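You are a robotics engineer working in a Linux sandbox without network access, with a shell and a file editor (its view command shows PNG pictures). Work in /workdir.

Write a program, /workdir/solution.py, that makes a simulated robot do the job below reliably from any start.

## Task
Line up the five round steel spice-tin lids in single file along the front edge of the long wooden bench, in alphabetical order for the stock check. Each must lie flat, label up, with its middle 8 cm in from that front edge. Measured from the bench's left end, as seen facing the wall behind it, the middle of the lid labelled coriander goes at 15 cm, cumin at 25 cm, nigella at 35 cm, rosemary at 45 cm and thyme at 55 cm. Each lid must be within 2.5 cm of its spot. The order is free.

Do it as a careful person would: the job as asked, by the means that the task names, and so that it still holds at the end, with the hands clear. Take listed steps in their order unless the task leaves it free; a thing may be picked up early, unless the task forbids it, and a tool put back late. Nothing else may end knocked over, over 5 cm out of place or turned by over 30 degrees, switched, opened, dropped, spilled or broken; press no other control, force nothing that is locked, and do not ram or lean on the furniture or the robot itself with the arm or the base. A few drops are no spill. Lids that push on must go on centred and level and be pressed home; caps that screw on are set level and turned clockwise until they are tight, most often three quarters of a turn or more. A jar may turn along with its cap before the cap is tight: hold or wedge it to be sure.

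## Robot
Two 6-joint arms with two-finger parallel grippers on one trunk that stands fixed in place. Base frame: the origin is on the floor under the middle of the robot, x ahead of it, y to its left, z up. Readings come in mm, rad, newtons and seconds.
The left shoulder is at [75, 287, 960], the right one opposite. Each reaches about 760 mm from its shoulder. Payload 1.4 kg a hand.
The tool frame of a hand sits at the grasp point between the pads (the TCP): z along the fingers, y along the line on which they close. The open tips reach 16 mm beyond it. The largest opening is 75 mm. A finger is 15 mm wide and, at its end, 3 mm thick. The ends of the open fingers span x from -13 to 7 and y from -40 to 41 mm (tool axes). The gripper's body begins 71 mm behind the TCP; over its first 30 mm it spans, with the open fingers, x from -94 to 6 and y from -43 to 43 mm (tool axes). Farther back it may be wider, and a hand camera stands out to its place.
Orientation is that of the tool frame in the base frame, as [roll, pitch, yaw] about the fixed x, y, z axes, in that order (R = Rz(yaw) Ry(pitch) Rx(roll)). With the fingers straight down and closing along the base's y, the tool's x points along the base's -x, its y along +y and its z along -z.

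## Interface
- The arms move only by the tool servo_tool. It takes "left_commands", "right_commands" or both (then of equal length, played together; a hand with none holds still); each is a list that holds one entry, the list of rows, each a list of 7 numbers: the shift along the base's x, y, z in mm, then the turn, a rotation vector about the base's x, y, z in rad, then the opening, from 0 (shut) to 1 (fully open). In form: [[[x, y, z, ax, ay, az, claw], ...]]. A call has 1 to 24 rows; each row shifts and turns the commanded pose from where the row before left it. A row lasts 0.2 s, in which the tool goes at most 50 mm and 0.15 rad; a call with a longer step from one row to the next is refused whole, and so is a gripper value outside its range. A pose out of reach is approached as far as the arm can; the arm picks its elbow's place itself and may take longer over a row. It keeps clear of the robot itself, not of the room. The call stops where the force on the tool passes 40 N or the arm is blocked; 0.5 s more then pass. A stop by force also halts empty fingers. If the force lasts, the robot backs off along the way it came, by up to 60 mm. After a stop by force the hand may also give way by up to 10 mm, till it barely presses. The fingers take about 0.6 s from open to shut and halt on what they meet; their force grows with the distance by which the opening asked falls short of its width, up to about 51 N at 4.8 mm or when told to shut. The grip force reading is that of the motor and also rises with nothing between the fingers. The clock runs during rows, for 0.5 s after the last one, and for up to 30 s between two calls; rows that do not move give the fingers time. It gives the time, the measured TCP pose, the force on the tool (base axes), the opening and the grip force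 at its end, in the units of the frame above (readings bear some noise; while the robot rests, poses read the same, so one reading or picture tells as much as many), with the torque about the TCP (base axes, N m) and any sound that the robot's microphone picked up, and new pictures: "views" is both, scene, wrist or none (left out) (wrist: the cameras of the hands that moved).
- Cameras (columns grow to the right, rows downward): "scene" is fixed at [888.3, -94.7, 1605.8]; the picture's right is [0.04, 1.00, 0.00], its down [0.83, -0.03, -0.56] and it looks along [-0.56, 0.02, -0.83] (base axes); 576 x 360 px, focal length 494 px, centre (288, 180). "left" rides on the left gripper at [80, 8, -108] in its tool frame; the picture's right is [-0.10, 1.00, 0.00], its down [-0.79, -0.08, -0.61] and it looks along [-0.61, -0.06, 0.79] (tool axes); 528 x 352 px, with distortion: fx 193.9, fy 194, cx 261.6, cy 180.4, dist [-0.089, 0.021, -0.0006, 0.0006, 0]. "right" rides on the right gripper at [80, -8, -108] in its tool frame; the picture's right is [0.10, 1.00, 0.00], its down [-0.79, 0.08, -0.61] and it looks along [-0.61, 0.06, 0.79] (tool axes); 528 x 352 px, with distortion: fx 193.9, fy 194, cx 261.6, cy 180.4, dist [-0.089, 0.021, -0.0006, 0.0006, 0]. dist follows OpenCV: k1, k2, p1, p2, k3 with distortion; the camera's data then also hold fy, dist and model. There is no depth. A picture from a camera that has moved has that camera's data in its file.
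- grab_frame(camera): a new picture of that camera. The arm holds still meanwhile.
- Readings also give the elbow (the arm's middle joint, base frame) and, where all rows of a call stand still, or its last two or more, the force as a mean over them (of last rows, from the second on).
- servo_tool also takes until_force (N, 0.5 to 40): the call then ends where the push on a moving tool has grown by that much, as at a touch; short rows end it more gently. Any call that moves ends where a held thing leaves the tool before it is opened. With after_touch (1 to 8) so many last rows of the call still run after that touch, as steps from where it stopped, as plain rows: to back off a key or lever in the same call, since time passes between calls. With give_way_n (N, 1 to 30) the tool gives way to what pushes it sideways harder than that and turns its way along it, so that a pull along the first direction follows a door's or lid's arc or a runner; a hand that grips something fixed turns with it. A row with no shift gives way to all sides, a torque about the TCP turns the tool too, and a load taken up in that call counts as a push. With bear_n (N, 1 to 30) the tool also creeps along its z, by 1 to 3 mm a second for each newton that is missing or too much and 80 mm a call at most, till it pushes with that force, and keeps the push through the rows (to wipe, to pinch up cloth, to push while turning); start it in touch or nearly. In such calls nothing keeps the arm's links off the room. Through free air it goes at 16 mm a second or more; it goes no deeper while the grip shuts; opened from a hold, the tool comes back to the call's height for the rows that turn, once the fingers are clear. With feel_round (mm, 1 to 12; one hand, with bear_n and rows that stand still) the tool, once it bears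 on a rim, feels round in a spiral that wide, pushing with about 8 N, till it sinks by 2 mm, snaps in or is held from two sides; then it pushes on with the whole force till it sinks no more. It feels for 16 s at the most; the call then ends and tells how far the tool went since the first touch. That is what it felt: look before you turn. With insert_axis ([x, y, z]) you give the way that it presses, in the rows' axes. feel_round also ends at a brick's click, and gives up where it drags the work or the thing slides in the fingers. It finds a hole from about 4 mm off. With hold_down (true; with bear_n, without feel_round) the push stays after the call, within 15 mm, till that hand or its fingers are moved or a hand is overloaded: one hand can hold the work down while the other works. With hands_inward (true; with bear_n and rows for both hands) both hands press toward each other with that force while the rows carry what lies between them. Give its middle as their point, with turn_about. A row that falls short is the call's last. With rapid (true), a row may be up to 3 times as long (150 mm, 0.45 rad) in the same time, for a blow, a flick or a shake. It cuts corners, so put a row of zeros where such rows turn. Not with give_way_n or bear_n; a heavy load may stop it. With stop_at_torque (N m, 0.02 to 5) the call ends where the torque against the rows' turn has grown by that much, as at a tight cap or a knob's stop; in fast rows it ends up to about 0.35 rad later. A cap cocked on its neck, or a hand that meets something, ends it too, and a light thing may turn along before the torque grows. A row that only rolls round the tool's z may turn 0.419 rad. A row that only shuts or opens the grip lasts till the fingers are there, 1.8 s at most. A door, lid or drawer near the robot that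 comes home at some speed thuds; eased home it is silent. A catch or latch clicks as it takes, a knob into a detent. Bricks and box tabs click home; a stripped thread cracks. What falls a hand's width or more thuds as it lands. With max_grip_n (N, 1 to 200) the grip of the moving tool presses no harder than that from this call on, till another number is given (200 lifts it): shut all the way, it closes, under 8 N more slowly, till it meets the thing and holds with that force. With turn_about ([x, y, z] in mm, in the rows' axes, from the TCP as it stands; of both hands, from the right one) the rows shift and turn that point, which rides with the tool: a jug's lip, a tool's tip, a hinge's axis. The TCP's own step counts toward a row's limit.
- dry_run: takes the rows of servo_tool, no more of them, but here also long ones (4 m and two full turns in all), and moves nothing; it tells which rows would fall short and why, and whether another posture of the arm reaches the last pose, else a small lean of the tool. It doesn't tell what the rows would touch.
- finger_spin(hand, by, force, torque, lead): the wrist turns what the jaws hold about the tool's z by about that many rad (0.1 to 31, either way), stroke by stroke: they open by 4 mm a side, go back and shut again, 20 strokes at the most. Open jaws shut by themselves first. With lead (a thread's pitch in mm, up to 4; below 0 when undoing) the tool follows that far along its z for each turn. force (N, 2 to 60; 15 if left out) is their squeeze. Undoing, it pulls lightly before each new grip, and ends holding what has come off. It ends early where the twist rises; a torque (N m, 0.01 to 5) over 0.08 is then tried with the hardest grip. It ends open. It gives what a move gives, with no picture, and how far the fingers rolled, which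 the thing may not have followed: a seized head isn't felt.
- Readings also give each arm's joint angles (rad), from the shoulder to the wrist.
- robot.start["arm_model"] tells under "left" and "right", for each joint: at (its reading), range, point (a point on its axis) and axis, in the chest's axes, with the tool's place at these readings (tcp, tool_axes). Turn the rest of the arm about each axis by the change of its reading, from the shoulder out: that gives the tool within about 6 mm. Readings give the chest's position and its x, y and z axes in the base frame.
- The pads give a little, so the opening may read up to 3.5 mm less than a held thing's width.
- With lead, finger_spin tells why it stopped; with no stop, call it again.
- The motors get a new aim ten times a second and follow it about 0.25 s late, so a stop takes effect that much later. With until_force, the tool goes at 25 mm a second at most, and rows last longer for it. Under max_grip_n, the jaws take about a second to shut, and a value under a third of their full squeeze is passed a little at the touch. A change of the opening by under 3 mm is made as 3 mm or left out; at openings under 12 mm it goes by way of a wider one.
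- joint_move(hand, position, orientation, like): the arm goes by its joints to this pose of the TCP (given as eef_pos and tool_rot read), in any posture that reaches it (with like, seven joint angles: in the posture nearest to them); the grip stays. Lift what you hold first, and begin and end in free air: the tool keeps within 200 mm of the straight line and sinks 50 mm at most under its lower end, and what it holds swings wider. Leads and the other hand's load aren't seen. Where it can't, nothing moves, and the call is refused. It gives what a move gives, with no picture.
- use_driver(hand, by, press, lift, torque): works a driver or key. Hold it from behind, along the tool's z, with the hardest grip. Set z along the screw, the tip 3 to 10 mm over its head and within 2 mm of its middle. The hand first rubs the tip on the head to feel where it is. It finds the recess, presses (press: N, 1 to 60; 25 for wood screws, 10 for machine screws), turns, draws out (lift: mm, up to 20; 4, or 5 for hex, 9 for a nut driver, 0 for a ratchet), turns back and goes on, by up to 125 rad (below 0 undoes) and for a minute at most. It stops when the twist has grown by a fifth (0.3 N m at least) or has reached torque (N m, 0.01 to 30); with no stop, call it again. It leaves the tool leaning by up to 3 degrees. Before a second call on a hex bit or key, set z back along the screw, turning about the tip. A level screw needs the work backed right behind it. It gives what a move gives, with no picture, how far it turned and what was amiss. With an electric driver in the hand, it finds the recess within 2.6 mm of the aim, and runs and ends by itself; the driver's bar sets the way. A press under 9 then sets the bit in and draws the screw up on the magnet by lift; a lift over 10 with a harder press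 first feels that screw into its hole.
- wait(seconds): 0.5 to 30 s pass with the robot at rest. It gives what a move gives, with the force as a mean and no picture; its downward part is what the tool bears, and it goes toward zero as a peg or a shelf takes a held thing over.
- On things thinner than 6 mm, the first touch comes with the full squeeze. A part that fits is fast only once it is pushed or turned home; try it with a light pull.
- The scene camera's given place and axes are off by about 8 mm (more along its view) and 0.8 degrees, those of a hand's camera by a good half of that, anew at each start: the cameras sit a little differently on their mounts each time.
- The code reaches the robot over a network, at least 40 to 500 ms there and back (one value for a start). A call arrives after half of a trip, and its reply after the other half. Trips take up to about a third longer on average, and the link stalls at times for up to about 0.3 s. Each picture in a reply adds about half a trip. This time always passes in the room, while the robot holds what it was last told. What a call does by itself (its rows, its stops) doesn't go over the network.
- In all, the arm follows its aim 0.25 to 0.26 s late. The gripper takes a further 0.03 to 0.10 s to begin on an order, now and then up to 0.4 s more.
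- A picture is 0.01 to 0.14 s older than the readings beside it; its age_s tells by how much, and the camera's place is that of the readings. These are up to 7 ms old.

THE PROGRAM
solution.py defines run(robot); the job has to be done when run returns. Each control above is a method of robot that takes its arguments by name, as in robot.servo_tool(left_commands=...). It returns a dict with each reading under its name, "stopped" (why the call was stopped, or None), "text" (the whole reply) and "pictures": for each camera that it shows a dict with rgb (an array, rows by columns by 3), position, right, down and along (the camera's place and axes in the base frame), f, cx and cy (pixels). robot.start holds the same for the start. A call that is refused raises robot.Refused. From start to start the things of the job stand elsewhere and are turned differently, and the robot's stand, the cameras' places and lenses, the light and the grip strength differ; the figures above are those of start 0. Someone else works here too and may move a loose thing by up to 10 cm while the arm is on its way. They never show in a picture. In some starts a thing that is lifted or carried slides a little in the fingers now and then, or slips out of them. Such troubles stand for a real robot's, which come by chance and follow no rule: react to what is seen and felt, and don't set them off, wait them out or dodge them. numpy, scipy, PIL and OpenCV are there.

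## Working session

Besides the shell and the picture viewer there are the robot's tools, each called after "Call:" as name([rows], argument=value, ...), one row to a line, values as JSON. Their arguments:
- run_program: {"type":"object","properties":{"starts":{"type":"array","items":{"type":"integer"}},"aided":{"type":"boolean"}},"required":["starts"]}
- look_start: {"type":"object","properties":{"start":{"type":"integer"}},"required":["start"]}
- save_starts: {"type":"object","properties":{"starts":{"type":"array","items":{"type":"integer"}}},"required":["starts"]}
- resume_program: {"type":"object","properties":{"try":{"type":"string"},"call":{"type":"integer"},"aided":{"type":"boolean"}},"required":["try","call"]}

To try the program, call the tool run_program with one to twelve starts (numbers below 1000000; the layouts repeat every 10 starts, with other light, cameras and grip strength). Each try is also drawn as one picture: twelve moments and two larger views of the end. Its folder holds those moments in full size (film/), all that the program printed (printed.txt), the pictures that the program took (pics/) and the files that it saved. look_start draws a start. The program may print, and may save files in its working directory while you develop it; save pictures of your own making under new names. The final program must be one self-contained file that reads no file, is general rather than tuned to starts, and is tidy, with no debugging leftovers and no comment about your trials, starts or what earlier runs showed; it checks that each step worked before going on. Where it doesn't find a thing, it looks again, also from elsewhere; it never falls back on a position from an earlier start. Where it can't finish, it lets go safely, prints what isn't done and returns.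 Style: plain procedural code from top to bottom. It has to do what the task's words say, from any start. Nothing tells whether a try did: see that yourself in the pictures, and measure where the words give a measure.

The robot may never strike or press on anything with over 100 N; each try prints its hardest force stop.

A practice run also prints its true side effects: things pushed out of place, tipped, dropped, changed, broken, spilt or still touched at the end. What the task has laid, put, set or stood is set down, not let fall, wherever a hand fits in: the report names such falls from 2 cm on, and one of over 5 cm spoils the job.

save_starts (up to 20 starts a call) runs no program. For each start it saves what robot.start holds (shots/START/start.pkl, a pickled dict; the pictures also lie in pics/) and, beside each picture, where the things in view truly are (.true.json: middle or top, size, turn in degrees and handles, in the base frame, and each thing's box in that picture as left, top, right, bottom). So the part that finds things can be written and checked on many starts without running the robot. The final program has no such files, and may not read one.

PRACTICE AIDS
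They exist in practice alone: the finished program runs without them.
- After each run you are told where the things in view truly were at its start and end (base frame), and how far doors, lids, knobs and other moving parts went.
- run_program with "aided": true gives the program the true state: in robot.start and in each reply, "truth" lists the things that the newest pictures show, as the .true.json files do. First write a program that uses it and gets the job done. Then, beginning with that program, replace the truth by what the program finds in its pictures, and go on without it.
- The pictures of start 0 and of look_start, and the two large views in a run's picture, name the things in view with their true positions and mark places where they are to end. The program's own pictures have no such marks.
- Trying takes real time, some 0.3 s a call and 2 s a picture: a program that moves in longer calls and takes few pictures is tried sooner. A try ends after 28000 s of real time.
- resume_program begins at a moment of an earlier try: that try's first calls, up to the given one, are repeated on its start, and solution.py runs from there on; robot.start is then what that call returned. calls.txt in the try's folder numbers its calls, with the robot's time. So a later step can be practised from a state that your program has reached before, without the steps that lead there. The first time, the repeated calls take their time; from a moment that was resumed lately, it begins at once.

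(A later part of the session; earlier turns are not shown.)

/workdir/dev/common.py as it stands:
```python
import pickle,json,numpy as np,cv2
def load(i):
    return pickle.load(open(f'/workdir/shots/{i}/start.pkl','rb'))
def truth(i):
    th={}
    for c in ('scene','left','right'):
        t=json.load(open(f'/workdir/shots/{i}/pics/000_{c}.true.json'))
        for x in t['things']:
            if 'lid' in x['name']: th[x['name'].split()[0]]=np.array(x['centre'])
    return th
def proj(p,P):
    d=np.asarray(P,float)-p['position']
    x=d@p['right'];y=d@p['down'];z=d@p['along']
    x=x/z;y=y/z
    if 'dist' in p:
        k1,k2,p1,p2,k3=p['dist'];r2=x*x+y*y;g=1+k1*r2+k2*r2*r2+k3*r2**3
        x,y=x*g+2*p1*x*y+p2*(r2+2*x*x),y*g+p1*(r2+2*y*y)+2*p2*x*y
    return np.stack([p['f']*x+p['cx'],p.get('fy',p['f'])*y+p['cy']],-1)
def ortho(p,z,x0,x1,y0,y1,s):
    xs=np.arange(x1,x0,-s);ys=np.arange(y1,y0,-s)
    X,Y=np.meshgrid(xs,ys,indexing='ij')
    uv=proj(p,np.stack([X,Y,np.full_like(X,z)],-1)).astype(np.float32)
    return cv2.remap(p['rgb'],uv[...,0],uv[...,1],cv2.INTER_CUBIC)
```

```bash
cd /workdir; for s in 1 3 14 8; do head -3 runs/004_start$s/printed.txt | cut -c1-220; done; python3 -c "
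import pickle
L=pickle.load(open('runs/004_start1/log.pkl','rb'))
print(L[1][1]['text'])
print(L[2][1]['text'][-500:])
"; head -5 runs/004_start1/calls.txt | cut -c1-400
```

```text
park left t 1.8 cmd [ 310.6  391.1 1001. ] err [-2.1 -0.7 -0.2] rot [ 0.4 -0.2  0.4] F [-3.7, -1.7, -2.8] w 75.0 0.1 q [-0.347, 0.134, 0.0, 1.599, 1.403, 1.576, 0.009] None
park right t 3.8 cmd [ 310.6 -391.1 1001. ] err [-1.1  0.6 -0.4] rot [-0.2  0.1  0.1] F [-7.6, 1.5, -4.0] w 75.0 0.0 q [-0.346, 0.143, 0.0, 1.59, 1.408, 1.574, 0.003] None
survey left t 5.6 cmd [ 474.6  219.  1016.5] err [-43.3  43.   -3.3] rot [-0.5  0.4  5. ] F [-3.5, 0.5, -0.9] w 75.0 0.1 q [0.086, 0.534, 0.0, 1.002, 1.527, 1.576, 0.173] None
park left t 1.4 cmd [ 310.6  391.1 1001. ] err [-0.9 -0.4  0.1] rot [ 0.3 -0.5 -0.4] F [-2.3, -0.9, -1.4] w 75.0 0.0 q [-0.347, 0.138, 0.0, 1.593, 1.403, 1.573, -0.003] None
park right t 3.7 cmd [ 310.6 -391.1 1001. ] err [-0.7  0.5 -0.2] rot [-0.6 -0.3  0.1] F [1.3, -0.2, -0.4] w 75.0 0.1 q [-0.344, 0.138, 0.0, 1.593, 1.401, 1.578, 0.003] None
survey left t 5.7 cmd [ 424.6  300.  1016.5] err [-1.5 -1.8  1.4] rot [-0.2 -0.4  0.4] F [-4.7, 0.3, -2.6] w 75.0 0.1 q [0.002, 0.475, 0.0, 1.068, 1.503, 1.569, 0.01] None
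park left t 2.2 cmd [ 310.6  391.1 1001. ] err [-3.5 -2.6  0.7] rot [0.2 0.1 0. ] F [-5.9, -2.3, -3.7] w 74.9 0.1 q [-0.344, 0.133, 0.0, 1.599, 1.41, 1.574, 0.007] None
park right t 3.9 cmd [ 310.6 -391.1 1001. ] err [-3.  -0.8  1.1] rot [-0.2  0.2 -0.1] F [-5.4, 3.7, -3.9] w 74.9 0.0 q [-0.353, 0.141, 0.0, 1.587, 1.415, 1.574, -0.002] None
survey left t 6.0 cmd [ 424.6  125.  1016.5] err [-16.   44.9  -1.1] rot [-0.9  0.2  3.3] F [0.0, -0.1, 1.2] w 74.9 0.2 q [0.321, 0.515, 0.0, 1.019, 1.524, 1.587, 0.379] None
park left t 2.7 cmd [ 310.6  391.1 1001. ] err [-0.8  0.6  0.1] rot [ 0.4 -0.2  0.3] F [-2.7, -0.7, -0.2] w 75.1 0.1 q [-0.349, 0.143, 0.0, 1.588, 1.407, 1.576, 0.005] None
park right t 4.3 cmd [ 310.6 -391.1 1001. ] err [ 0.4  0.4 -4.8] rot [ 0.1  0.5 -0.1] F [2.5, -0.6, -1.9] w 75.1 0.1 q [-0.347, 0.155, 0.0, 1.593, 1.4, 1.573, 0.007] None
survey left t 7.0 cmd [ 424.6  100.  1016.5] err [-20.1  46.9  -4. ] rot [-0.6  0.2  2.7] F [-7.6, 3.0, -4.4] w 75.1 0.1 q [0.38, 0.536, 0.0, 0.998, 1.527, 1.597, 0.428] None
time: 1.8
left_eef_pos: [308.5, 390.4, 1000.8]
left_tool_rot: [3.136, 0.005, -2.785]
left_force: [-3.7, -1.7, -2.8]
left_wrist_torque: [0.04, 0.0, 0.04]
left_gripper_width: 75.0
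left_grasp_force: 0.1
left_joint angles: [-0.347, 0.134, 0.0, 1.599, 1.403, 1.576, 0.009]
left_elbow: [112.0, 319.1, 1222.0]
right_eef_pos: [306.6, -139.4, 993.8]
right_tool_rot: [3.133, 0.021, -3.138]
right_force: [-0.5, -0.9, -0.3]
right_wrist_torque: [0.0, -0.02, -0.03]
right_gripper_width: 75.0
right_grasp_force: 0.0
right_joint angles: [0.506, 0.211, 0.0, 1.532, 1.375, 1.573, 0.503]
right_elbow: [126.0, -263.1, 1218.1]
left joints allow a turn about the tool's z of: [2.094, -2.094]
chest position: [0.0, -0.2, 960.1]
chest axes: [[1.0, 0.0, 0.0], [0.0, 1.0, 0.0], [0.0, 0.0, 1.0]]
]
left_elbow: [112.0, 319.1, 1222.0]
right_eef_pos: [309.5, -390.5, 1000.6]
right_tool_rot: [-3.138, 0.0, 2.793]
right_force: [-7.6, 1.5, -4.0]
right_wrist_torque: [0.0, -0.06, 0.05]
right_gripper_width: 75.0
right_grasp_force: 0.0
right_joint angles: [-0.346, 0.143, 0.0, 1.59, 1.408, 1.574, 0.003]
right_elbow: [113.9, -320.0, 1221.1]
right joints allow a turn about the tool's z of: [2.094, -2.094]
chest position: [0.0, -0.2, 960.1]
chest axes: [[1.0, 0.0, 0.0], [0.0, 1.0, 0.0], [0.0, 0.0, 1.0]]
1 1.8 s servo_tool
2 3.8 s servo_tool
3 5.6 s servo_tool
4 7.1 s servo_tool
5 9.2 s servo_tool
```

```bash
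cd /workdir; cat >> dev/common.py <<'E'
import glob
def runlog(d): return pickle.load(open(d+'/log.pkl','rb'))
def save(name,ims,cols,sc=1):
    ims=[np.dstack([i]*3) if i.ndim==2 else i for i in ims]
    ims=[cv2.resize(np.clip(i,0,255).astype(np.uint8),None,fx=sc,fy=sc,interpolation=cv2.INTER_CUBIC if sc>1 else cv2.INTER_AREA) for i in ims]
    H=max(i.shape[0] for i in ims);W=max(i.shape[1] for i in ims)
    ims=[cv2.copyMakeBorder(i,0,H-i.shape[0],0,W-i.shape[1],0) for i in ims]
    while len(ims)%cols: ims.append(np.zeros_like(ims[0]))
    cv2.imwrite('/workdir/dev/'+name+'.png',np.vstack([np.hstack(ims[r:r+cols]) for r in range(0,len(ims),cols)])[:,:,::-1])
E
cat > dev/t2.py <<'E'
import sys; sys.path.insert(0,'/workdir/dev')
from common import *
out=[]
for s,k,c in ((7,5,'left'),(13,6,'left'),(18,9,'right'),(2,4,'left'),(18,0,'scene')):
    L=runlog(f'runs/004_start{s}')
    ps=[r['pictures'][c] for t,r in L if c in r.get('pictures',{})]
    im=ps[min(k,len(ps)-1)]['rgb'][:260 if c!='scene' else None,:528][-260:];f=np.log(im.astype(np.float32)+4)
    out+=[im,(f[...,1]-f[...,0]+.8)*320,(f[...,2]-f[...,0]+1.6)*160]
save('t',out,3)
E
python3 dev/t2.py
```

```text
(no output)
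```

View /workdir/dev/t.png

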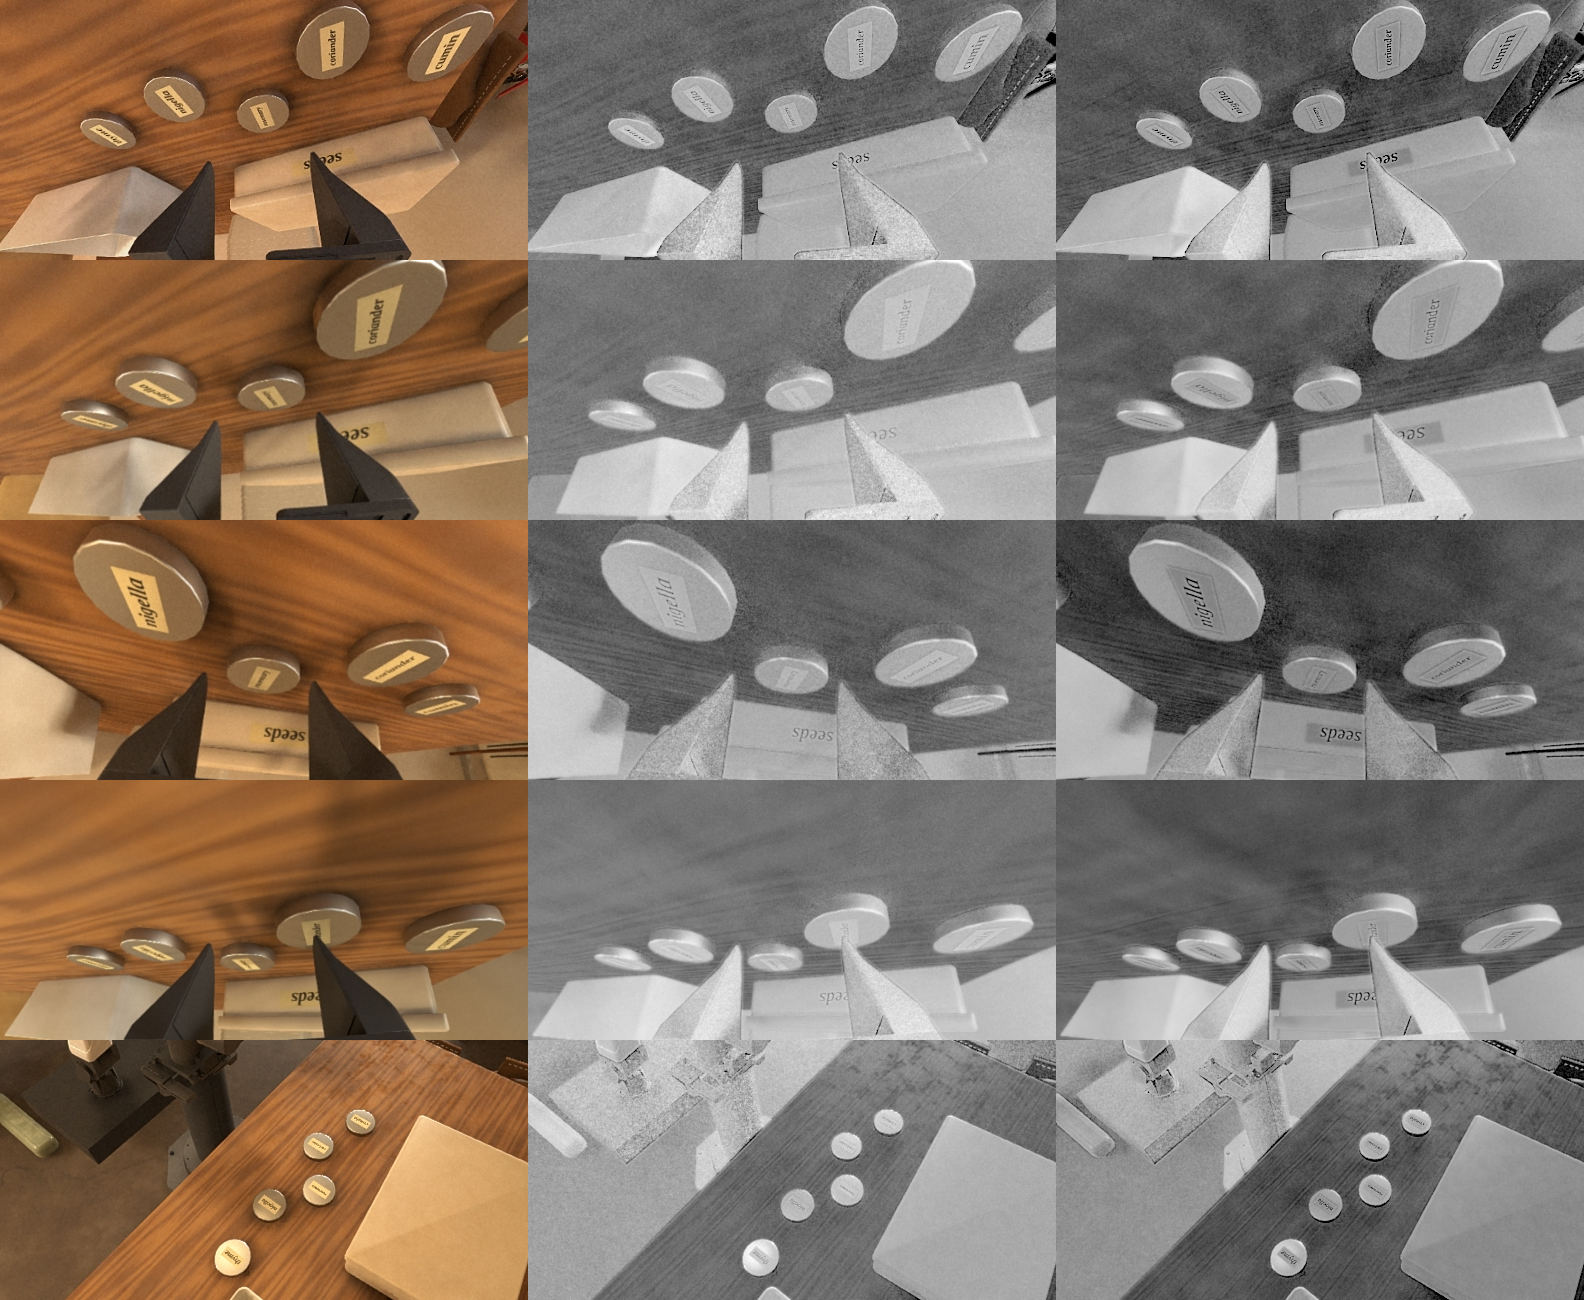

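```bash
cd /workdir; cat > dev/vis.py <<'E'
import cv2
import numpy as np
from scipy.ndimage import gaussian_filter1d
from scipy.optimize import least_squares

LID_RADIUS = 33.0
LID_HEIGHT = 14.0
AROUND = np.linspace(0, 2 * np.pi, 48, endpoint=False)
SPOKES = np.column_stack([np.cos(AROUND), np.sin(AROUND)])


def turn(vector):
    return cv2.Rodrigues(np.asarray(vector, float))[0]


def turn_vector(matrix):
    return cv2.Rodrigues(matrix)[0].ravel()


def make_view(picture):
    u, _, vt = np.linalg.svd(np.column_stack([picture[k] for k in ("right", "down", "along")]))
    rgb = np.asarray(picture["rgb"], np.float32)
    logs = np.log(cv2.GaussianBlur(rgb, (0, 0), 0.6) + 4)
    return {"pos": np.array(picture["position"], float), "axes": u @ vt, "rgb": rgb,
            "pale": logs[..., 1] - logs[..., 0],
            "f": np.array([picture["f"], picture.get("fy", picture["f"])]),
            "c": np.array([picture["cx"], picture["cy"]]),
            "dist": np.array(picture.get("dist", np.zeros(5)), float)}


def project(view, xy, z):
    xy = np.asarray(xy, float)
    d = (np.concatenate([xy, np.full(xy.shape[:-1] + (1,), z)], -1) - view["pos"]) @ view["axes"]
    depth = np.maximum(d[..., 2], 1e-3)
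    x, y = np.clip(d[..., 0] / depth, -9, 9), np.clip(d[..., 1] / depth, -9, 9)
    k1, k2, p1, p2, k3 = view["dist"]
    r2 = x * x + y * y
    gain = 1 + r2 * (k1 + r2 * (k2 + r2 * k3))
    bent = np.stack([x * gain + 2 * p1 * x * y + p2 * (r2 + 2 * x * x),
                     y * gain + 2 * p2 * x * y + p1 * (r2 + 2 * y * y)], -1)
    return np.where(d[..., 2:] > 1, bent * view["f"] + view["c"], -99.0)


def sight_lines(view, pixels):
    lens = np.array([[view["f"][0], 0, view["c"][0]], [0, view["f"][1], view["c"][1]], [0, 0, 1]])
    flat = cv2.undistortPointsIter(np.asarray(pixels, float).reshape(-1, 1, 2), lens, view["dist"], None, None,
                                   (cv2.TERM_CRITERIA_COUNT, 20, 0)).reshape(-1, 2)
    return np.column_stack([flat, np.ones(len(flat))])


def on_plane(pos, axes, lines, z):
    d = lines @ axes.T
    return pos[:2] + d[:, :2] * ((z - pos[2]) / np.minimum(d[:, 2], -1e-3))[:, None]


def sample(view, image, xy, z):
    uv = project(view, xy, z).astype(np.float32)
    h, w = image.shape[:2]
    seen = (uv[..., 0] > 1) & (uv[..., 0] < w - 2) & (uv[..., 1] > 1) & (uv[..., 1] < h - 2)
    uv = np.clip(uv, -9, 999)
    return cv2.remap(image, uv[..., 0], uv[..., 1], cv2.INTER_CUBIC, borderMode=cv2.BORDER_REPLICATE), seen


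def grid(xs, ys):
    return np.stack(np.meshgrid(xs, ys, indexing="ij"), -1)


def disc_scores(view, z, step=3.0):
    points = grid(np.arange(200, 850, step), np.arange(-750, 750, step))
    pale, seen = sample(view, view["pale"], points, z)
    dist = np.linalg.norm(grid(*[np.arange(-16, 17) * step] * 2), axis=-1)
    seen = seen.astype(np.float32)
    def mean(image, mask):
        k = mask.astype(np.float32) / mask.sum()
        cover = cv2.filter2D(seen, -1, k)
        return cv2.filter2D(image * seen, -1, k) / np.maximum(cover, 1e-3), cover
    inside, cover = mean(pale, dist < 30)
    square, _ = mean(pale * pale, dist < 30)
    outside, _ = mean(pale, (dist > 36) & (dist < 47))
    score = inside - outside - np.sqrt(np.maximum(square - inside ** 2, 0))
    return points, np.where(cover > 0.85, score, 0)


def trace_rim(view, centre, z):
    radii = np.arange(20, 48, 0.25)
    waves = np.column_stack([np.ones(len(AROUND)), SPOKES, np.cos(2 * AROUND), np.sin(2 * AROUND)])
    centre = np.array(centre, float)
    shape = None
    rows = np.arange(len(AROUND))
    for window in (4.0, 2.5, 1.5):
        points = centre + SPOKES[:, None] * radii[:, None]
        pale, seen = sample(view, view["pale"], points, z)
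        rim = centre + SPOKES * LID_RADIUS
        along = project(view, rim + SPOKES[:, ::-1] * [-1, 1], z) - project(view, rim, z)
        out = project(view, rim + SPOKES, z) - project(view, rim, z)
        scale = np.abs(along[:, 0] * out[:, 1] - along[:, 1] * out[:, 0]) / (np.linalg.norm(along, axis=1) + 1e-9)
        scale = np.clip(scale, 0.05, 5)
        pale = gaussian_filter1d(pale, 0.5, axis=0, mode="wrap")
        fall = -gaussian_filter1d(pale, 2.0, axis=1, order=1, mode="nearest") * 4 / np.minimum(scale, 1.2)[:, None] * seen
        if shape is None:
            tries = np.stack(np.meshgrid(np.arange(28, 39.0), *[np.arange(-8, 9.0)] * 2, *[np.arange(-3, 4, 1.5)] * 2), -1).reshape(-1, 5)
            index = np.clip((tries @ waves.T - radii[0]) * 4, 0, len(radii) - 1).astype(int)
            votes = np.clip(gaussian_filter1d(fall, 3, axis=1), 0, 0.06)
            shape = tries[np.argmax(votes[rows, index].sum(1))]
        off = (radii - (waves @ shape)[:, None]) * np.minimum(scale, 1)[:, None]
        best = np.argmax(fall * np.exp(-0.5 * (off / window) ** 2), axis=1)
        near = np.abs(radii - radii[best][:, None]) * scale[:, None] < 1.5
        weight = np.maximum(fall - 0.5 * fall[rows, best][:, None], 0) * near + 1e-9 * near
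        found = (weight * radii).sum(1) / weight.sum(1)
        strong = (fall[rows, best] > 0.012) & seen[rows, np.minimum(best + 4, len(radii) - 1)]
        for _ in range(5):
            miss = (found - waves @ shape) * scale
            w = strong * scale / np.sqrt(1 + (miss / (0.3 * window)) ** 4)
            shape = np.linalg.solve((waves.T * w ** 2) @ waves + 1e-3 * np.eye(5), (waves.T * w ** 2) @ found + 1e-3 * shape)
        good = strong & (np.abs(found - waves @ shape) * scale < 0.8)
        edge = centre + SPOKES * found[:, None]
        centre = centre + shape[1:3]
        shape[1:3] = 0
    if good.mean() < 0.55:
        return None
    return {"xy": centre, "radius": shape[0], "oval": np.hypot(*shape[3:]), "share": good.mean(), "scale": scale.min(), "area": scale.min() * scale.max(),
            "lines": sight_lines(view, project(view, edge[good], z)), "weights": scale[good], "px": project(view, edge[good], z)}


def find_lids(view, z):
    points, score = disc_scores(view, z)
    lids = []
    for _ in range(12):
        at = np.unravel_index(np.argmax(score), score.shape)
        if score[at] < 0.02:
            break
        s = score[at]
        score[np.linalg.norm(points - points[at], axis=-1) < 45] = 0
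        lid = trace_rim(view, points[at], z)
        if lid and abs(lid["radius"] - LID_RADIUS) < 6 and lid["oval"] < 5:
            lid["score"] = s
            lids.append(lid)
    return lids
E
cat > dev/pnp.py <<'E'
import sys; sys.path.insert(0,'/workdir/dev')
from common import *
from vis import *
from scipy.spatial.transform import Rotation as Rot
np.set_printoptions(precision=1,suppress=True,linewidth=200)
def pnp(view,pairs,z,free_r=False,p0=None,A0=None):
    p0=view['pos'] if p0 is None else p0;A0=view['axes'] if A0 is None else A0
    def res(v):
        p=p0+v[:3];A=turn(v[3:6])@A0;R=LID_RADIUS+(v[6] if free_r else 0)
        return np.concatenate([(np.linalg.norm(on_plane(p,A,l['lines'],z)-c,axis=1)-R)*l['weights'] for l,c in pairs]+[v[:3]/60,v[3:6]/.3,v[6:]/10])
    r=least_squares(res,np.zeros(7),x_scale=[1,1,1,.005,.005,.005,1]);r=least_squares(res,r.x,loss='soft_l1',f_scale=.3,x_scale=[1,1,1,.005,.005,.005,1])
    return p0+r.x[:3],turn(r.x[3:6])@A0,r.x[6],np.sqrt(np.mean(r.fun**2))
def solve(pic,T,free_r=False):
    v=make_view(pic);p0,A0=v['pos'],v['axes'];C=np.array([c[:2] for c in T.values()]);N=list(T)
    for it in range(3):
        ls=find_lids(v,834.);pairs=[]
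        for l in ls:
            d=np.linalg.norm(C-l['xy'],axis=1);l['name']=None
            if d.min()<(50 if it==0 else 15): pairs.append((l,C[d.argmin()]));l['name']=N[d.argmin()]
        if not pairs: return v,ls,0,0,0
        v['pos'],v['axes'],dr,rms=pnp(v,pairs,834.,free_r,p0,A0)
    return v,ls,len(pairs),dr,rms
if __name__=='__main__':
  D=[]
  for s in (1,2,3,5,7,8,13,14,16,18):
    L=runlog(f'runs/004_start{s}');T=truth(s)
    for t,r in L:
        for c,pic in r.get('pictures',{}).items():
            if t in('start','park') and c!='scene': continue
            v,ls,n,dr,rms=solve(pic,T,True)
            v0=make_view(pic)
            line=f'{s} {c[0]} {t:16s} n {n}/{len(ls)} dr {dr:5.2f} rms {rms:.2f} dp {v["pos"]-v0["pos"]}'
            if c!='scene':
                Rt=Rot.from_euler('xyz',r[c+'_tool_rot']).as_matrix();E=v['axes']@v0['axes'].T;P=np.array(r[c+'_eef_pos'])
                line+=f' rot(tool) {np.degrees(Rt.T@turn_vector(E))} dtcp {v["pos"]+E@(P-v0["pos"])-P}'
            print(line);D.append((s,c,t,r,v,ls,n))
  pickle.dump([(s,c,t,{k:x for k,x in r.items() if k not in('pictures','truth')},{k:x for k,x in v.items() if k not in('rgb','pale')}|{'rgb':v['rgb'].astype(np.uint8)},ls,n) for s,c,t,r,v,ls,n in D],open('dev/D.pkl','wb'))
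E
time python3 dev/pnp.py > dev/pnp.txt; grep -E "^(1|8|7) " dev/pnp.txt
```

```text
1 s start            n 5/6 dr  0.57 rms 0.25 dp [ 8.7 -4.1  0.9]
1 s park             n 5/5 dr  0.55 rms 0.25 dp [ 9.2 -3.8  0.9]
1 l survey           n 4/4 dr  0.72 rms 0.37 dp [ 4.6 -7.9 15.5] rot(tool) [-1.7  1.7  0.6] dtcp [ 1.4 -5.8 12.7]
1 l survey2          n 4/4 dr  0.66 rms 0.65 dp [ 3.6 -8.1 11.1] rot(tool) [-1.6  1.4  0.8] dtcp [ 0.8 -6.3  8.8]
1 l far coriander    n 4/5 dr  0.38 rms 0.36 dp [ 0.8 -5.1 10.1] rot(tool) [-1.3  2.2  0.4] dtcp [-1.3 -2.7  5.4]
1 l hover coriander  n 5/6 dr  0.18 rms 0.79 dp [-0.2 -3.2  7.3] rot(tool) [-1.   1.9  0.8] dtcp [-1.5 -2.1  2.8]
1 l far cumin        n 5/5 dr  0.47 rms 0.39 dp [-0.9 -6.4  8.5] rot(tool) [-1.2  1.6  0.6] dtcp [-2.6 -5.   5.1]
1 l hover cumin      n 4/4 dr  0.38 rms 0.47 dp [-3.1 -6.   7.7] rot(tool) [-1.6  1.7  0.4] dtcp [-4.1 -3.6  3.8]
1 l goal             n 5/6 dr  0.06 rms 0.52 dp [-2.4 -7.1 12.1] rot(tool) [-1.3  2.1  0.5] dtcp [-4.  -5.3  7.3]
1 r survey           n 5/5 dr  0.30 rms 0.73 dp [-3.4  3.3  1.6] rot(tool) [-0.4 -0.5 -1.4] dtcp [-2.5  5.9  2.3]
1 r survey2          n 5/6 dr  0.38 rms 0.69 dp [-4.5  4.6  1.4] rot(tool) [-0.3 -0.4 -1.4] dtcp [-3.7  6.9  2.1]
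1 r far thyme        n 5/5 dr  0.09 rms 0.40 dp [-5.2  2.2  0.2] rot(tool) [-0.2 -0.4 -1.1] dtcp [-4.9  4.1  1.1]
1 r hover thyme      n 5/6 dr -0.17 rms 1.44 dp [-7.6  0.2  0.6] rot(tool) [-0.1 -0.6 -1.4] dtcp [-7.5  2.2  1.9]
1 r far nigella      n 5/9 dr  0.19 rms 0.64 dp [-3.9  0.8  0.6] rot(tool) [-0.4 -0.2 -1.2] dtcp [-4.5  3.   1.1]
1 r hover nigella    n 4/7 dr  0.27 rms 0.49 dp [-2.9  1.  -0.1] rot(tool) [-0.4 -0.1 -1.4] dtcp [-3.8  3.5  0.3]
1 r far rosemary     n 5/6 dr  0.26 rms 0.28 dp [-7.1 -0.  -1.9] rot(tool) [ 0.2 -0.7 -1.4] dtcp [-7.2  1.5 -0.4]
1 r hover rosemary   n 5/8 dr  0.20 rms 0.44 dp [-6.2  0.5 -1.3] rot(tool) [ 0.1 -0.3 -1.4] dtcp [-6.8  2.  -0.7]
1 r goal             n 5/6 dr  0.06 rms 0.57 dp [-5.6  2.2 -0.4] rot(tool) [-0.1 -0.5 -1.3] dtcp [-5.9  4.1  0.8]
7 s start            n 5/5 dr  0.43 rms 0.19 dp [-2.9 -1.5  7.5]
7 s park             n 5/5 dr  0.40 rms 0.17 dp [-2.3 -1.8  8.5]
7 l survey           n 5/9 dr  0.46 rms 0.28 dp [-2.4  1.3  2.9] rot(tool) [-1.  -1.9  1.1] dtcp [0.7 1.8 5.8]
7 l survey2          n 5/6 dr  0.26 rms 0.23 dp [-1.7  0.7  2.6] rot(tool) [-1.1 -1.6  1.1] dtcp [0.9 1.1 5. ]
7 l far nigella      n 4/4 dr  0.22 rms 0.25 dp [-3.5 -2.1  2.4] rot(tool) [-1.4 -1.9  1. ] dtcp [-1.2 -1.9  6. ]
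7 l hover nigella    n 4/6 dr  0.10 rms 0.91 dp [-2.5 -1.2  4. ] rot(tool) [-1.2 -1.8  1. ] dtcp [-1.1 -1.   7.7]
7 l far rosemary     n 5/5 dr  0.11 rms 0.26 dp [-3.4 -0.4  3.1] rot(tool) [-1.  -1.8  1.2] dtcp [-1.5 -0.7  6.8]
7 l hover rosemary   n 4/6 dr  0.16 rms 0.37 dp [-3.9 -1.2  3.8] rot(tool) [-1.  -1.7  1.2] dtcp [-2.7 -1.2  7.5]
7 l far coriander    n 5/6 dr  0.20 rms 0.27 dp [-2.8 -0.3  4.3] rot(tool) [-1.1 -1.7  1.1] dtcp [-1.  -0.   7.5]
7 l hover coriander  n 5/6 dr  0.21 rms 0.39 dp [-2.9  0.1  5.5] rot(tool) [-0.9 -1.7  1.2] dtcp [-1.9  0.2  9. ]
7 l far cumin        n 3/5 dr  0.23 rms 0.25 dp [-4.4  1.5  3.7] rot(tool) [-0.8 -1.9  1. ] dtcp [-2.5  1.9  7.6]
7 l hover cumin      n 3/3 dr  0.21 rms 0.39 dp [-4.5  1.4  4.6] rot(tool) [-0.9 -1.8  1. ] dtcp [-3.4  1.8  8.4]
7 l goal             n 5/5 dr  0.21 rms 0.37 dp [-3.3  1.4  6.6] rot(tool) [-1.1 -1.5  1. ] dtcp [-2.2  2.   9.9]
7 r survey           n 5/5 dr  0.89 rms 0.31 dp [ 8.9 -0.  -2.4] rot(tool) [-0.1  0.9 -2.7] dtcp [ 7.1  4.  -3.8]
7 r survey2          n 4/4 dr  0.71 rms 0.27 dp [ 8.2  0.9 -1.3] rot(tool) [ 0.1  1.2 -2.8] dtcp [ 5.8  4.6 -3.1]
7 r far thyme        n 5/5 dr  0.41 rms 1.21 dp [ 9.6  1.6 -4.1] rot(tool) [-0.4  1.1 -2.5] dtcp [ 6.1  4.6 -6.5]
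7 r hover thyme      n 1/4 dr -10.06 rms 0.35 dp [ 49.7  45.4 -21.4] rot(tool) [ 1.3  2.9 -1.4] dtcp [ 47.6  43.9 -28.1]
7 r goal             n 1/3 dr -1.97 rms 0.27 dp [20.9 21.8 -2.3] rot(tool) [ 0.7  2.4 -1.8] dtcp [18.3 21.9 -7.8]
8 s start            n 5/5 dr  0.58 rms 0.16 dp [24.2  1.6 14.1]
8 s park             n 5/5 dr  0.59 rms 0.17 dp [22.9 -0.  14.7]
8 l survey           n 4/4 dr  0.39 rms 0.25 dp [-4.8 -6.9 11.7] rot(tool) [ 0.3  1.2 -7.1] dtcp [-7.   2.1  9.8]
8 l survey2          n 3/4 dr  0.21 rms 0.28 dp [-3.3 -6.4  9.5] rot(tool) [ 0.5  1.3 -6.9] dtcp [-5.7  2.   7.5]
8 l goal             n 1/3 dr -11.70 rms 0.48 dp [ 94.2 -80.5  41.7] rot(tool) [-9.9 12.5  7.6] dtcp [ 87.1 -65.7  14.8]
8 r survey           n 5/6 dr  0.45 rms 1.30 dp [5.7 4.3 6.5] rot(tool) [ 1.4  2.8 -2. ] dtcp [0.4 4.3 1.9]
8 r survey2          n 5/8 dr  0.33 rms 0.30 dp [6.2 4.3 6.5] rot(tool) [ 1.3  3.2 -2.3] dtcp [0.  4.8 1.5]
8 r far thyme        n 4/5 dr  0.17 rms 0.29 dp [3.1 7.  3. ] rot(tool) [ 1.1  3.4 -2.2] dtcp [-1.   8.7 -4.1]
8 r hover thyme      n 3/4 dr  0.05 rms 0.37 dp [2.  6.7 2.4] rot(tool) [ 0.8  3.6 -2.2] dtcp [-0.7  8.7 -5.8]
8 r far nigella      n 5/5 dr  0.29 rms 0.29 dp [2.4 2.8 4.1] rot(tool) [ 1.3  3.3 -2.1] dtcp [-1.6  3.  -2.8]
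8 r hover nigella    n 5/6 dr  0.18 rms 0.41 dp [1.2 2.7 2.6] rot(tool) [ 1.2  3.4 -2.1] dtcp [-1.6  3.  -5.2]
8 r far rosemary     n 5/7 dr  0.11 rms 0.29 dp [2.6 0.9 3.5] rot(tool) [ 1.4  3.2 -2.1] dtcp [-1.3  0.3 -3.3]
8 r hover rosemary   n 0/4 dr  0.00 rms 0.00 dp [ 87.2 -33.7 -66. ] rot(tool) [ 6.1 14.8 -4. ] dtcp [ 73.  -44.2 -97.4]
8 r far coriander    n 4/8 dr  0.16 rms 0.31 dp [ 3.8 -0.1  4.1] rot(tool) [ 1.5  3.5 -2.2] dtcp [-0.2 -1.6 -3.3]
8 r hover coriander  n 4/6 dr  0.20 rms 0.37 dp [ 2.4 -2.   1.5] rot(tool) [ 1.4  3.3 -2.4] dtcp [-0.4 -2.7 -6.1]
8 r far cumin        n 3/7 dr  0.06 rms 0.30 dp [ 4.6 -1.8  1.9] rot(tool) [ 1.6  3.2 -2.3] dtcp [ 1.3 -3.8 -5. ]
8 r hover cumin      n 1/6 dr -3.28 rms 0.21 dp [13.5 -4.  -7.4] rot(tool) [ 1.8  3.6 -1. ] dtcp [ 11.9  -7.4 -15.5]
8 r goal             n 5/6 dr  0.11 rms 0.85 dp [1.2 3.9 2.7] rot(tool) [ 1.3  3.3 -2.2] dtcp [-1.8  4.2 -4.9]
real	3m36.967s
user	6m41.202s
sys	0m29.206s
```

```bash
cd /workdir; cat > dev/lab1.py <<'E'
import sys; sys.path.insert(0,'/workdir/dev')
from common import *
from vis import *
D=pickle.load(open('dev/D.pkl','rb'))
acc={};ex=[]
for s,c,t,r,v,ls,n in D:
    if n<4 or c=='scene': continue
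    rgb=v['rgb'].astype(np.float32)
    for l in ls:
        if l['name'] and l['scale']>0.6 and l['share']>.8:
            u=np.arange(-38,38,.25)+.125
            g=grid(u,u)  # row = v (text down), col = u (text right)
            pts=l['xy']+np.stack([-g[...,1],g[...,0]],-1)
            im,seen=sample(v,rgb,pts,834.)
            if seen.mean()<.97: continue
            acc.setdefault(l['name'],[]).append(im)
out=[]
for n,a in sorted(acc.items()):
    print(n,len(a));out.append(np.mean(a,0))
for n,a in sorted(acc.items()): out.append(a[3])
pickle.dump(acc,open('dev/acc.pkl','wb'))
save('t',out,5)
m=np.mean([np.mean(a,0) for a in acc.values()],0).mean(-1)
print(np.round(m[120:128].mean(0)[56:80]),np.round(m[120:128].mean(0)[226:250]))
print(np.round(m[:,68:74].mean(1)[100:124]),np.round(m[:,68:74].mean(1)[180:204]))
E
python3 dev/lab1.py
```

```text
nigella 4
[101. 103. 106. 111. 117. 123. 131. 140. 148. 155. 161. 166. 168. 169.
 169. 168. 167. 166. 166. 165. 165. 165. 164. 164.] [163. 163. 164. 163. 160. 154. 144. 132. 122. 114. 110. 107. 106. 106.
 106. 107. 108. 108. 109. 109. 108. 108. 107. 107.]
[105. 104. 104. 104. 106. 111. 119. 128. 138. 148. 156. 161. 165. 169.
 170. 170. 169. 169. 169. 169. 168. 168. 168. 168.] [157. 157. 157. 157. 158. 159. 157. 152. 144. 135. 126. 117. 110. 107.
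 104. 102. 101. 100. 100. 100. 100. 100. 100. 100.]
```

View /workdir/dev/t.png

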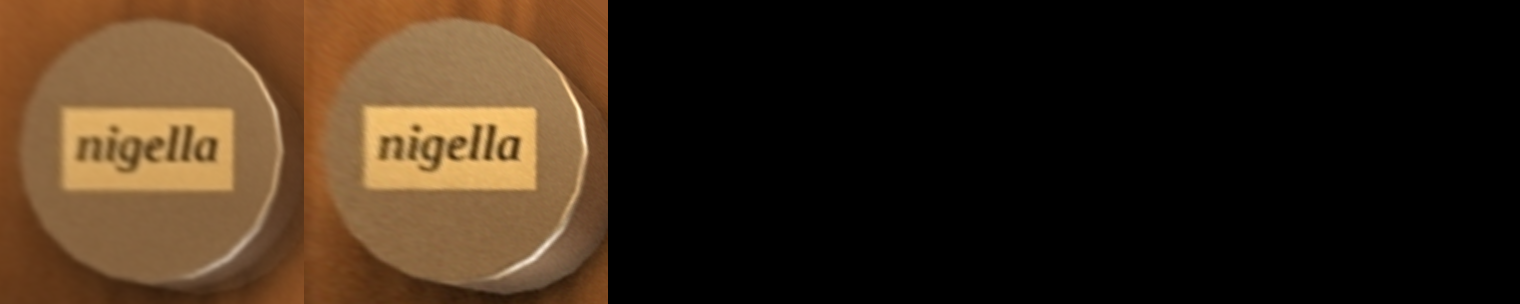

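```bash
cd /workdir; cat > dev/lab1.py <<'E'
import sys; sys.path.insert(0,'/workdir/dev')
from common import *
from vis import *
D=pickle.load(open('dev/D.pkl','rb'))
acc={};ex=[]
u=np.arange(-26,26,.25)+.125
g=grid(u,u)
rect=cv2.GaussianBlur(((abs(g[...,0])<10.3)&(abs(g[...,1])<21.3)).astype(np.float32),(0,0),3)
mask=(~((abs(g[...,0])<7.5)&(abs(g[...,1])<19))&(np.linalg.norm(g,axis=-1)<28)&(abs(g[...,0])<15)).astype(np.uint8)
for s,c,t,r,v,ls,n in D:
    if n<3 or c=='scene': continue
    rgb=v['rgb'].astype(np.float32)
    for l in ls:
        if l['name'] and l['area']>0.4 and l['scale']>.38 and l['share']>.75:
            pts=l['xy']+np.stack([-g[...,1],g[...,0]],-1)
            im,seen=sample(v,rgb,pts,834.)
            if seen.mean()<.97: continue
            im=np.ascontiguousarray(im[...,:2].mean(-1))
            try: cc,W=cv2.findTransformECC(im,rect,np.eye(2,3,dtype=np.float32),cv2.MOTION_EUCLIDEAN,(3,50,1e-4),mask,1)
            except cv2.error: continue
            if cc<.93: continue
            im=cv2.warpAffine(im,W,im.shape[::-1],flags=cv2.INTER_CUBIC,borderMode=cv2.BORDER_REPLICATE)
            paper=np.median(im[(abs(g[...,0])>6.5)&(abs(g[...,0])<8.5)&(abs(g[...,1])<18)])
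            acc.setdefault(l['name'],[]).append((im/paper,l['area'],W[:,2]+W[:,:2]@[104,104]-104))
out=[];TT={}
for n,a in sorted(acc.items()):
    sharp=[np.mean(np.diff(cv2.GaussianBlur(x[0],(0,0),1.5)[80:128,30:178],axis=1)**2) for x in a]
    idx=np.argsort(sharp)[::-1][:8]
    TT[n]=np.mean([a[i][0] for i in idx],0)
    print(n,len(a),np.mean([x[2] for x in a],0)/4);out.append(TT[n][50:158]*220)
pickle.dump(TT,open('dev/TT.pkl','wb'))
save('t',out,3,2.4)
E
python3 dev/lab1.py
```

```text
coriander 28 [1.46268682 0.25308181]
cumin 5 [ 1.69074818 -0.38422595]
nigella 25 [1.43805525 0.61523362]
rosemary 6 [1.64493425 0.43224723]
thyme 9 [1.8081801  0.88979493]
```

View /workdir/dev/t.png

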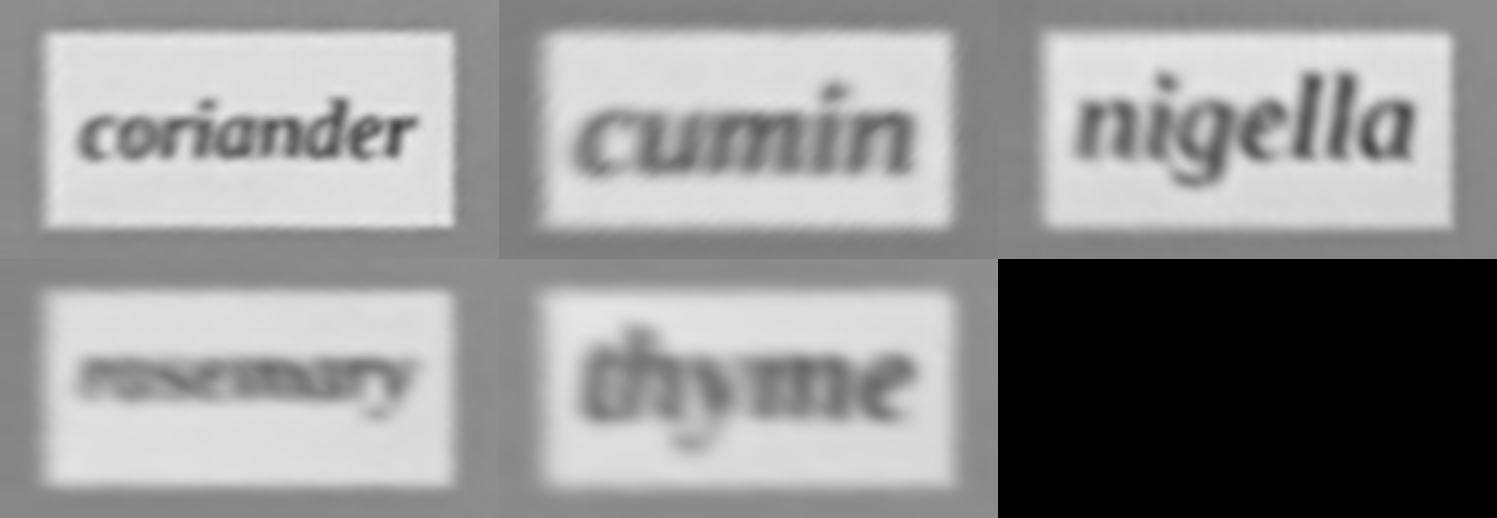

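```bash
cd /workdir; cat > dev/tip1.py <<'E'
import sys; sys.path.insert(0,'/workdir/dev')
from common import *
from vis import *
from scipy.spatial.transform import Rotation as Rot
np.set_printoptions(precision=1,suppress=True,linewidth=200)
D=pickle.load(open('dev/D.pkl','rb'))
out=[];seen=set()
for s,c,t,r,v,ls,n in D:
    if t!='survey' or s not in (1,7,13,16): continue
    im=v['rgb'][140:200,195:335]
    out.append(im)
save('t',out,2,5)
s=load(0)
for h in ('left','right'):
    v=make_view(s['pictures'][h]);R=Rot.from_euler('xyz',s[h+'_tool_rot']).as_matrix();P=np.array(s[h+'_eef_pos'])
    np.set_printoptions(precision=4)
    print(R.T@(v['pos']-P),R.T@v['axes'],sep='\n')
    for y in (-39,39):
        q=P+R@[7,y,16];print(project(v,q[:2],q[2]))
E
python3 dev/tip1.py
```

```text
[  80.6353    8.5374 -107.3289]
[[-0.097  -0.786  -0.6105]
 [ 0.9953 -0.0772 -0.0587]
 [-0.001  -0.6133  0.7898]]
[208.2047 161.7031]
[312.732  152.8377]
[  79.4357   -7.6678 -109.3285]
[[ 0.0969 -0.7869 -0.6094]
 [ 0.9953  0.0758  0.0605]
 [-0.0014 -0.6124  0.7906]]
[209.4118 150.284 ]
[313.3651 159.0034]
```

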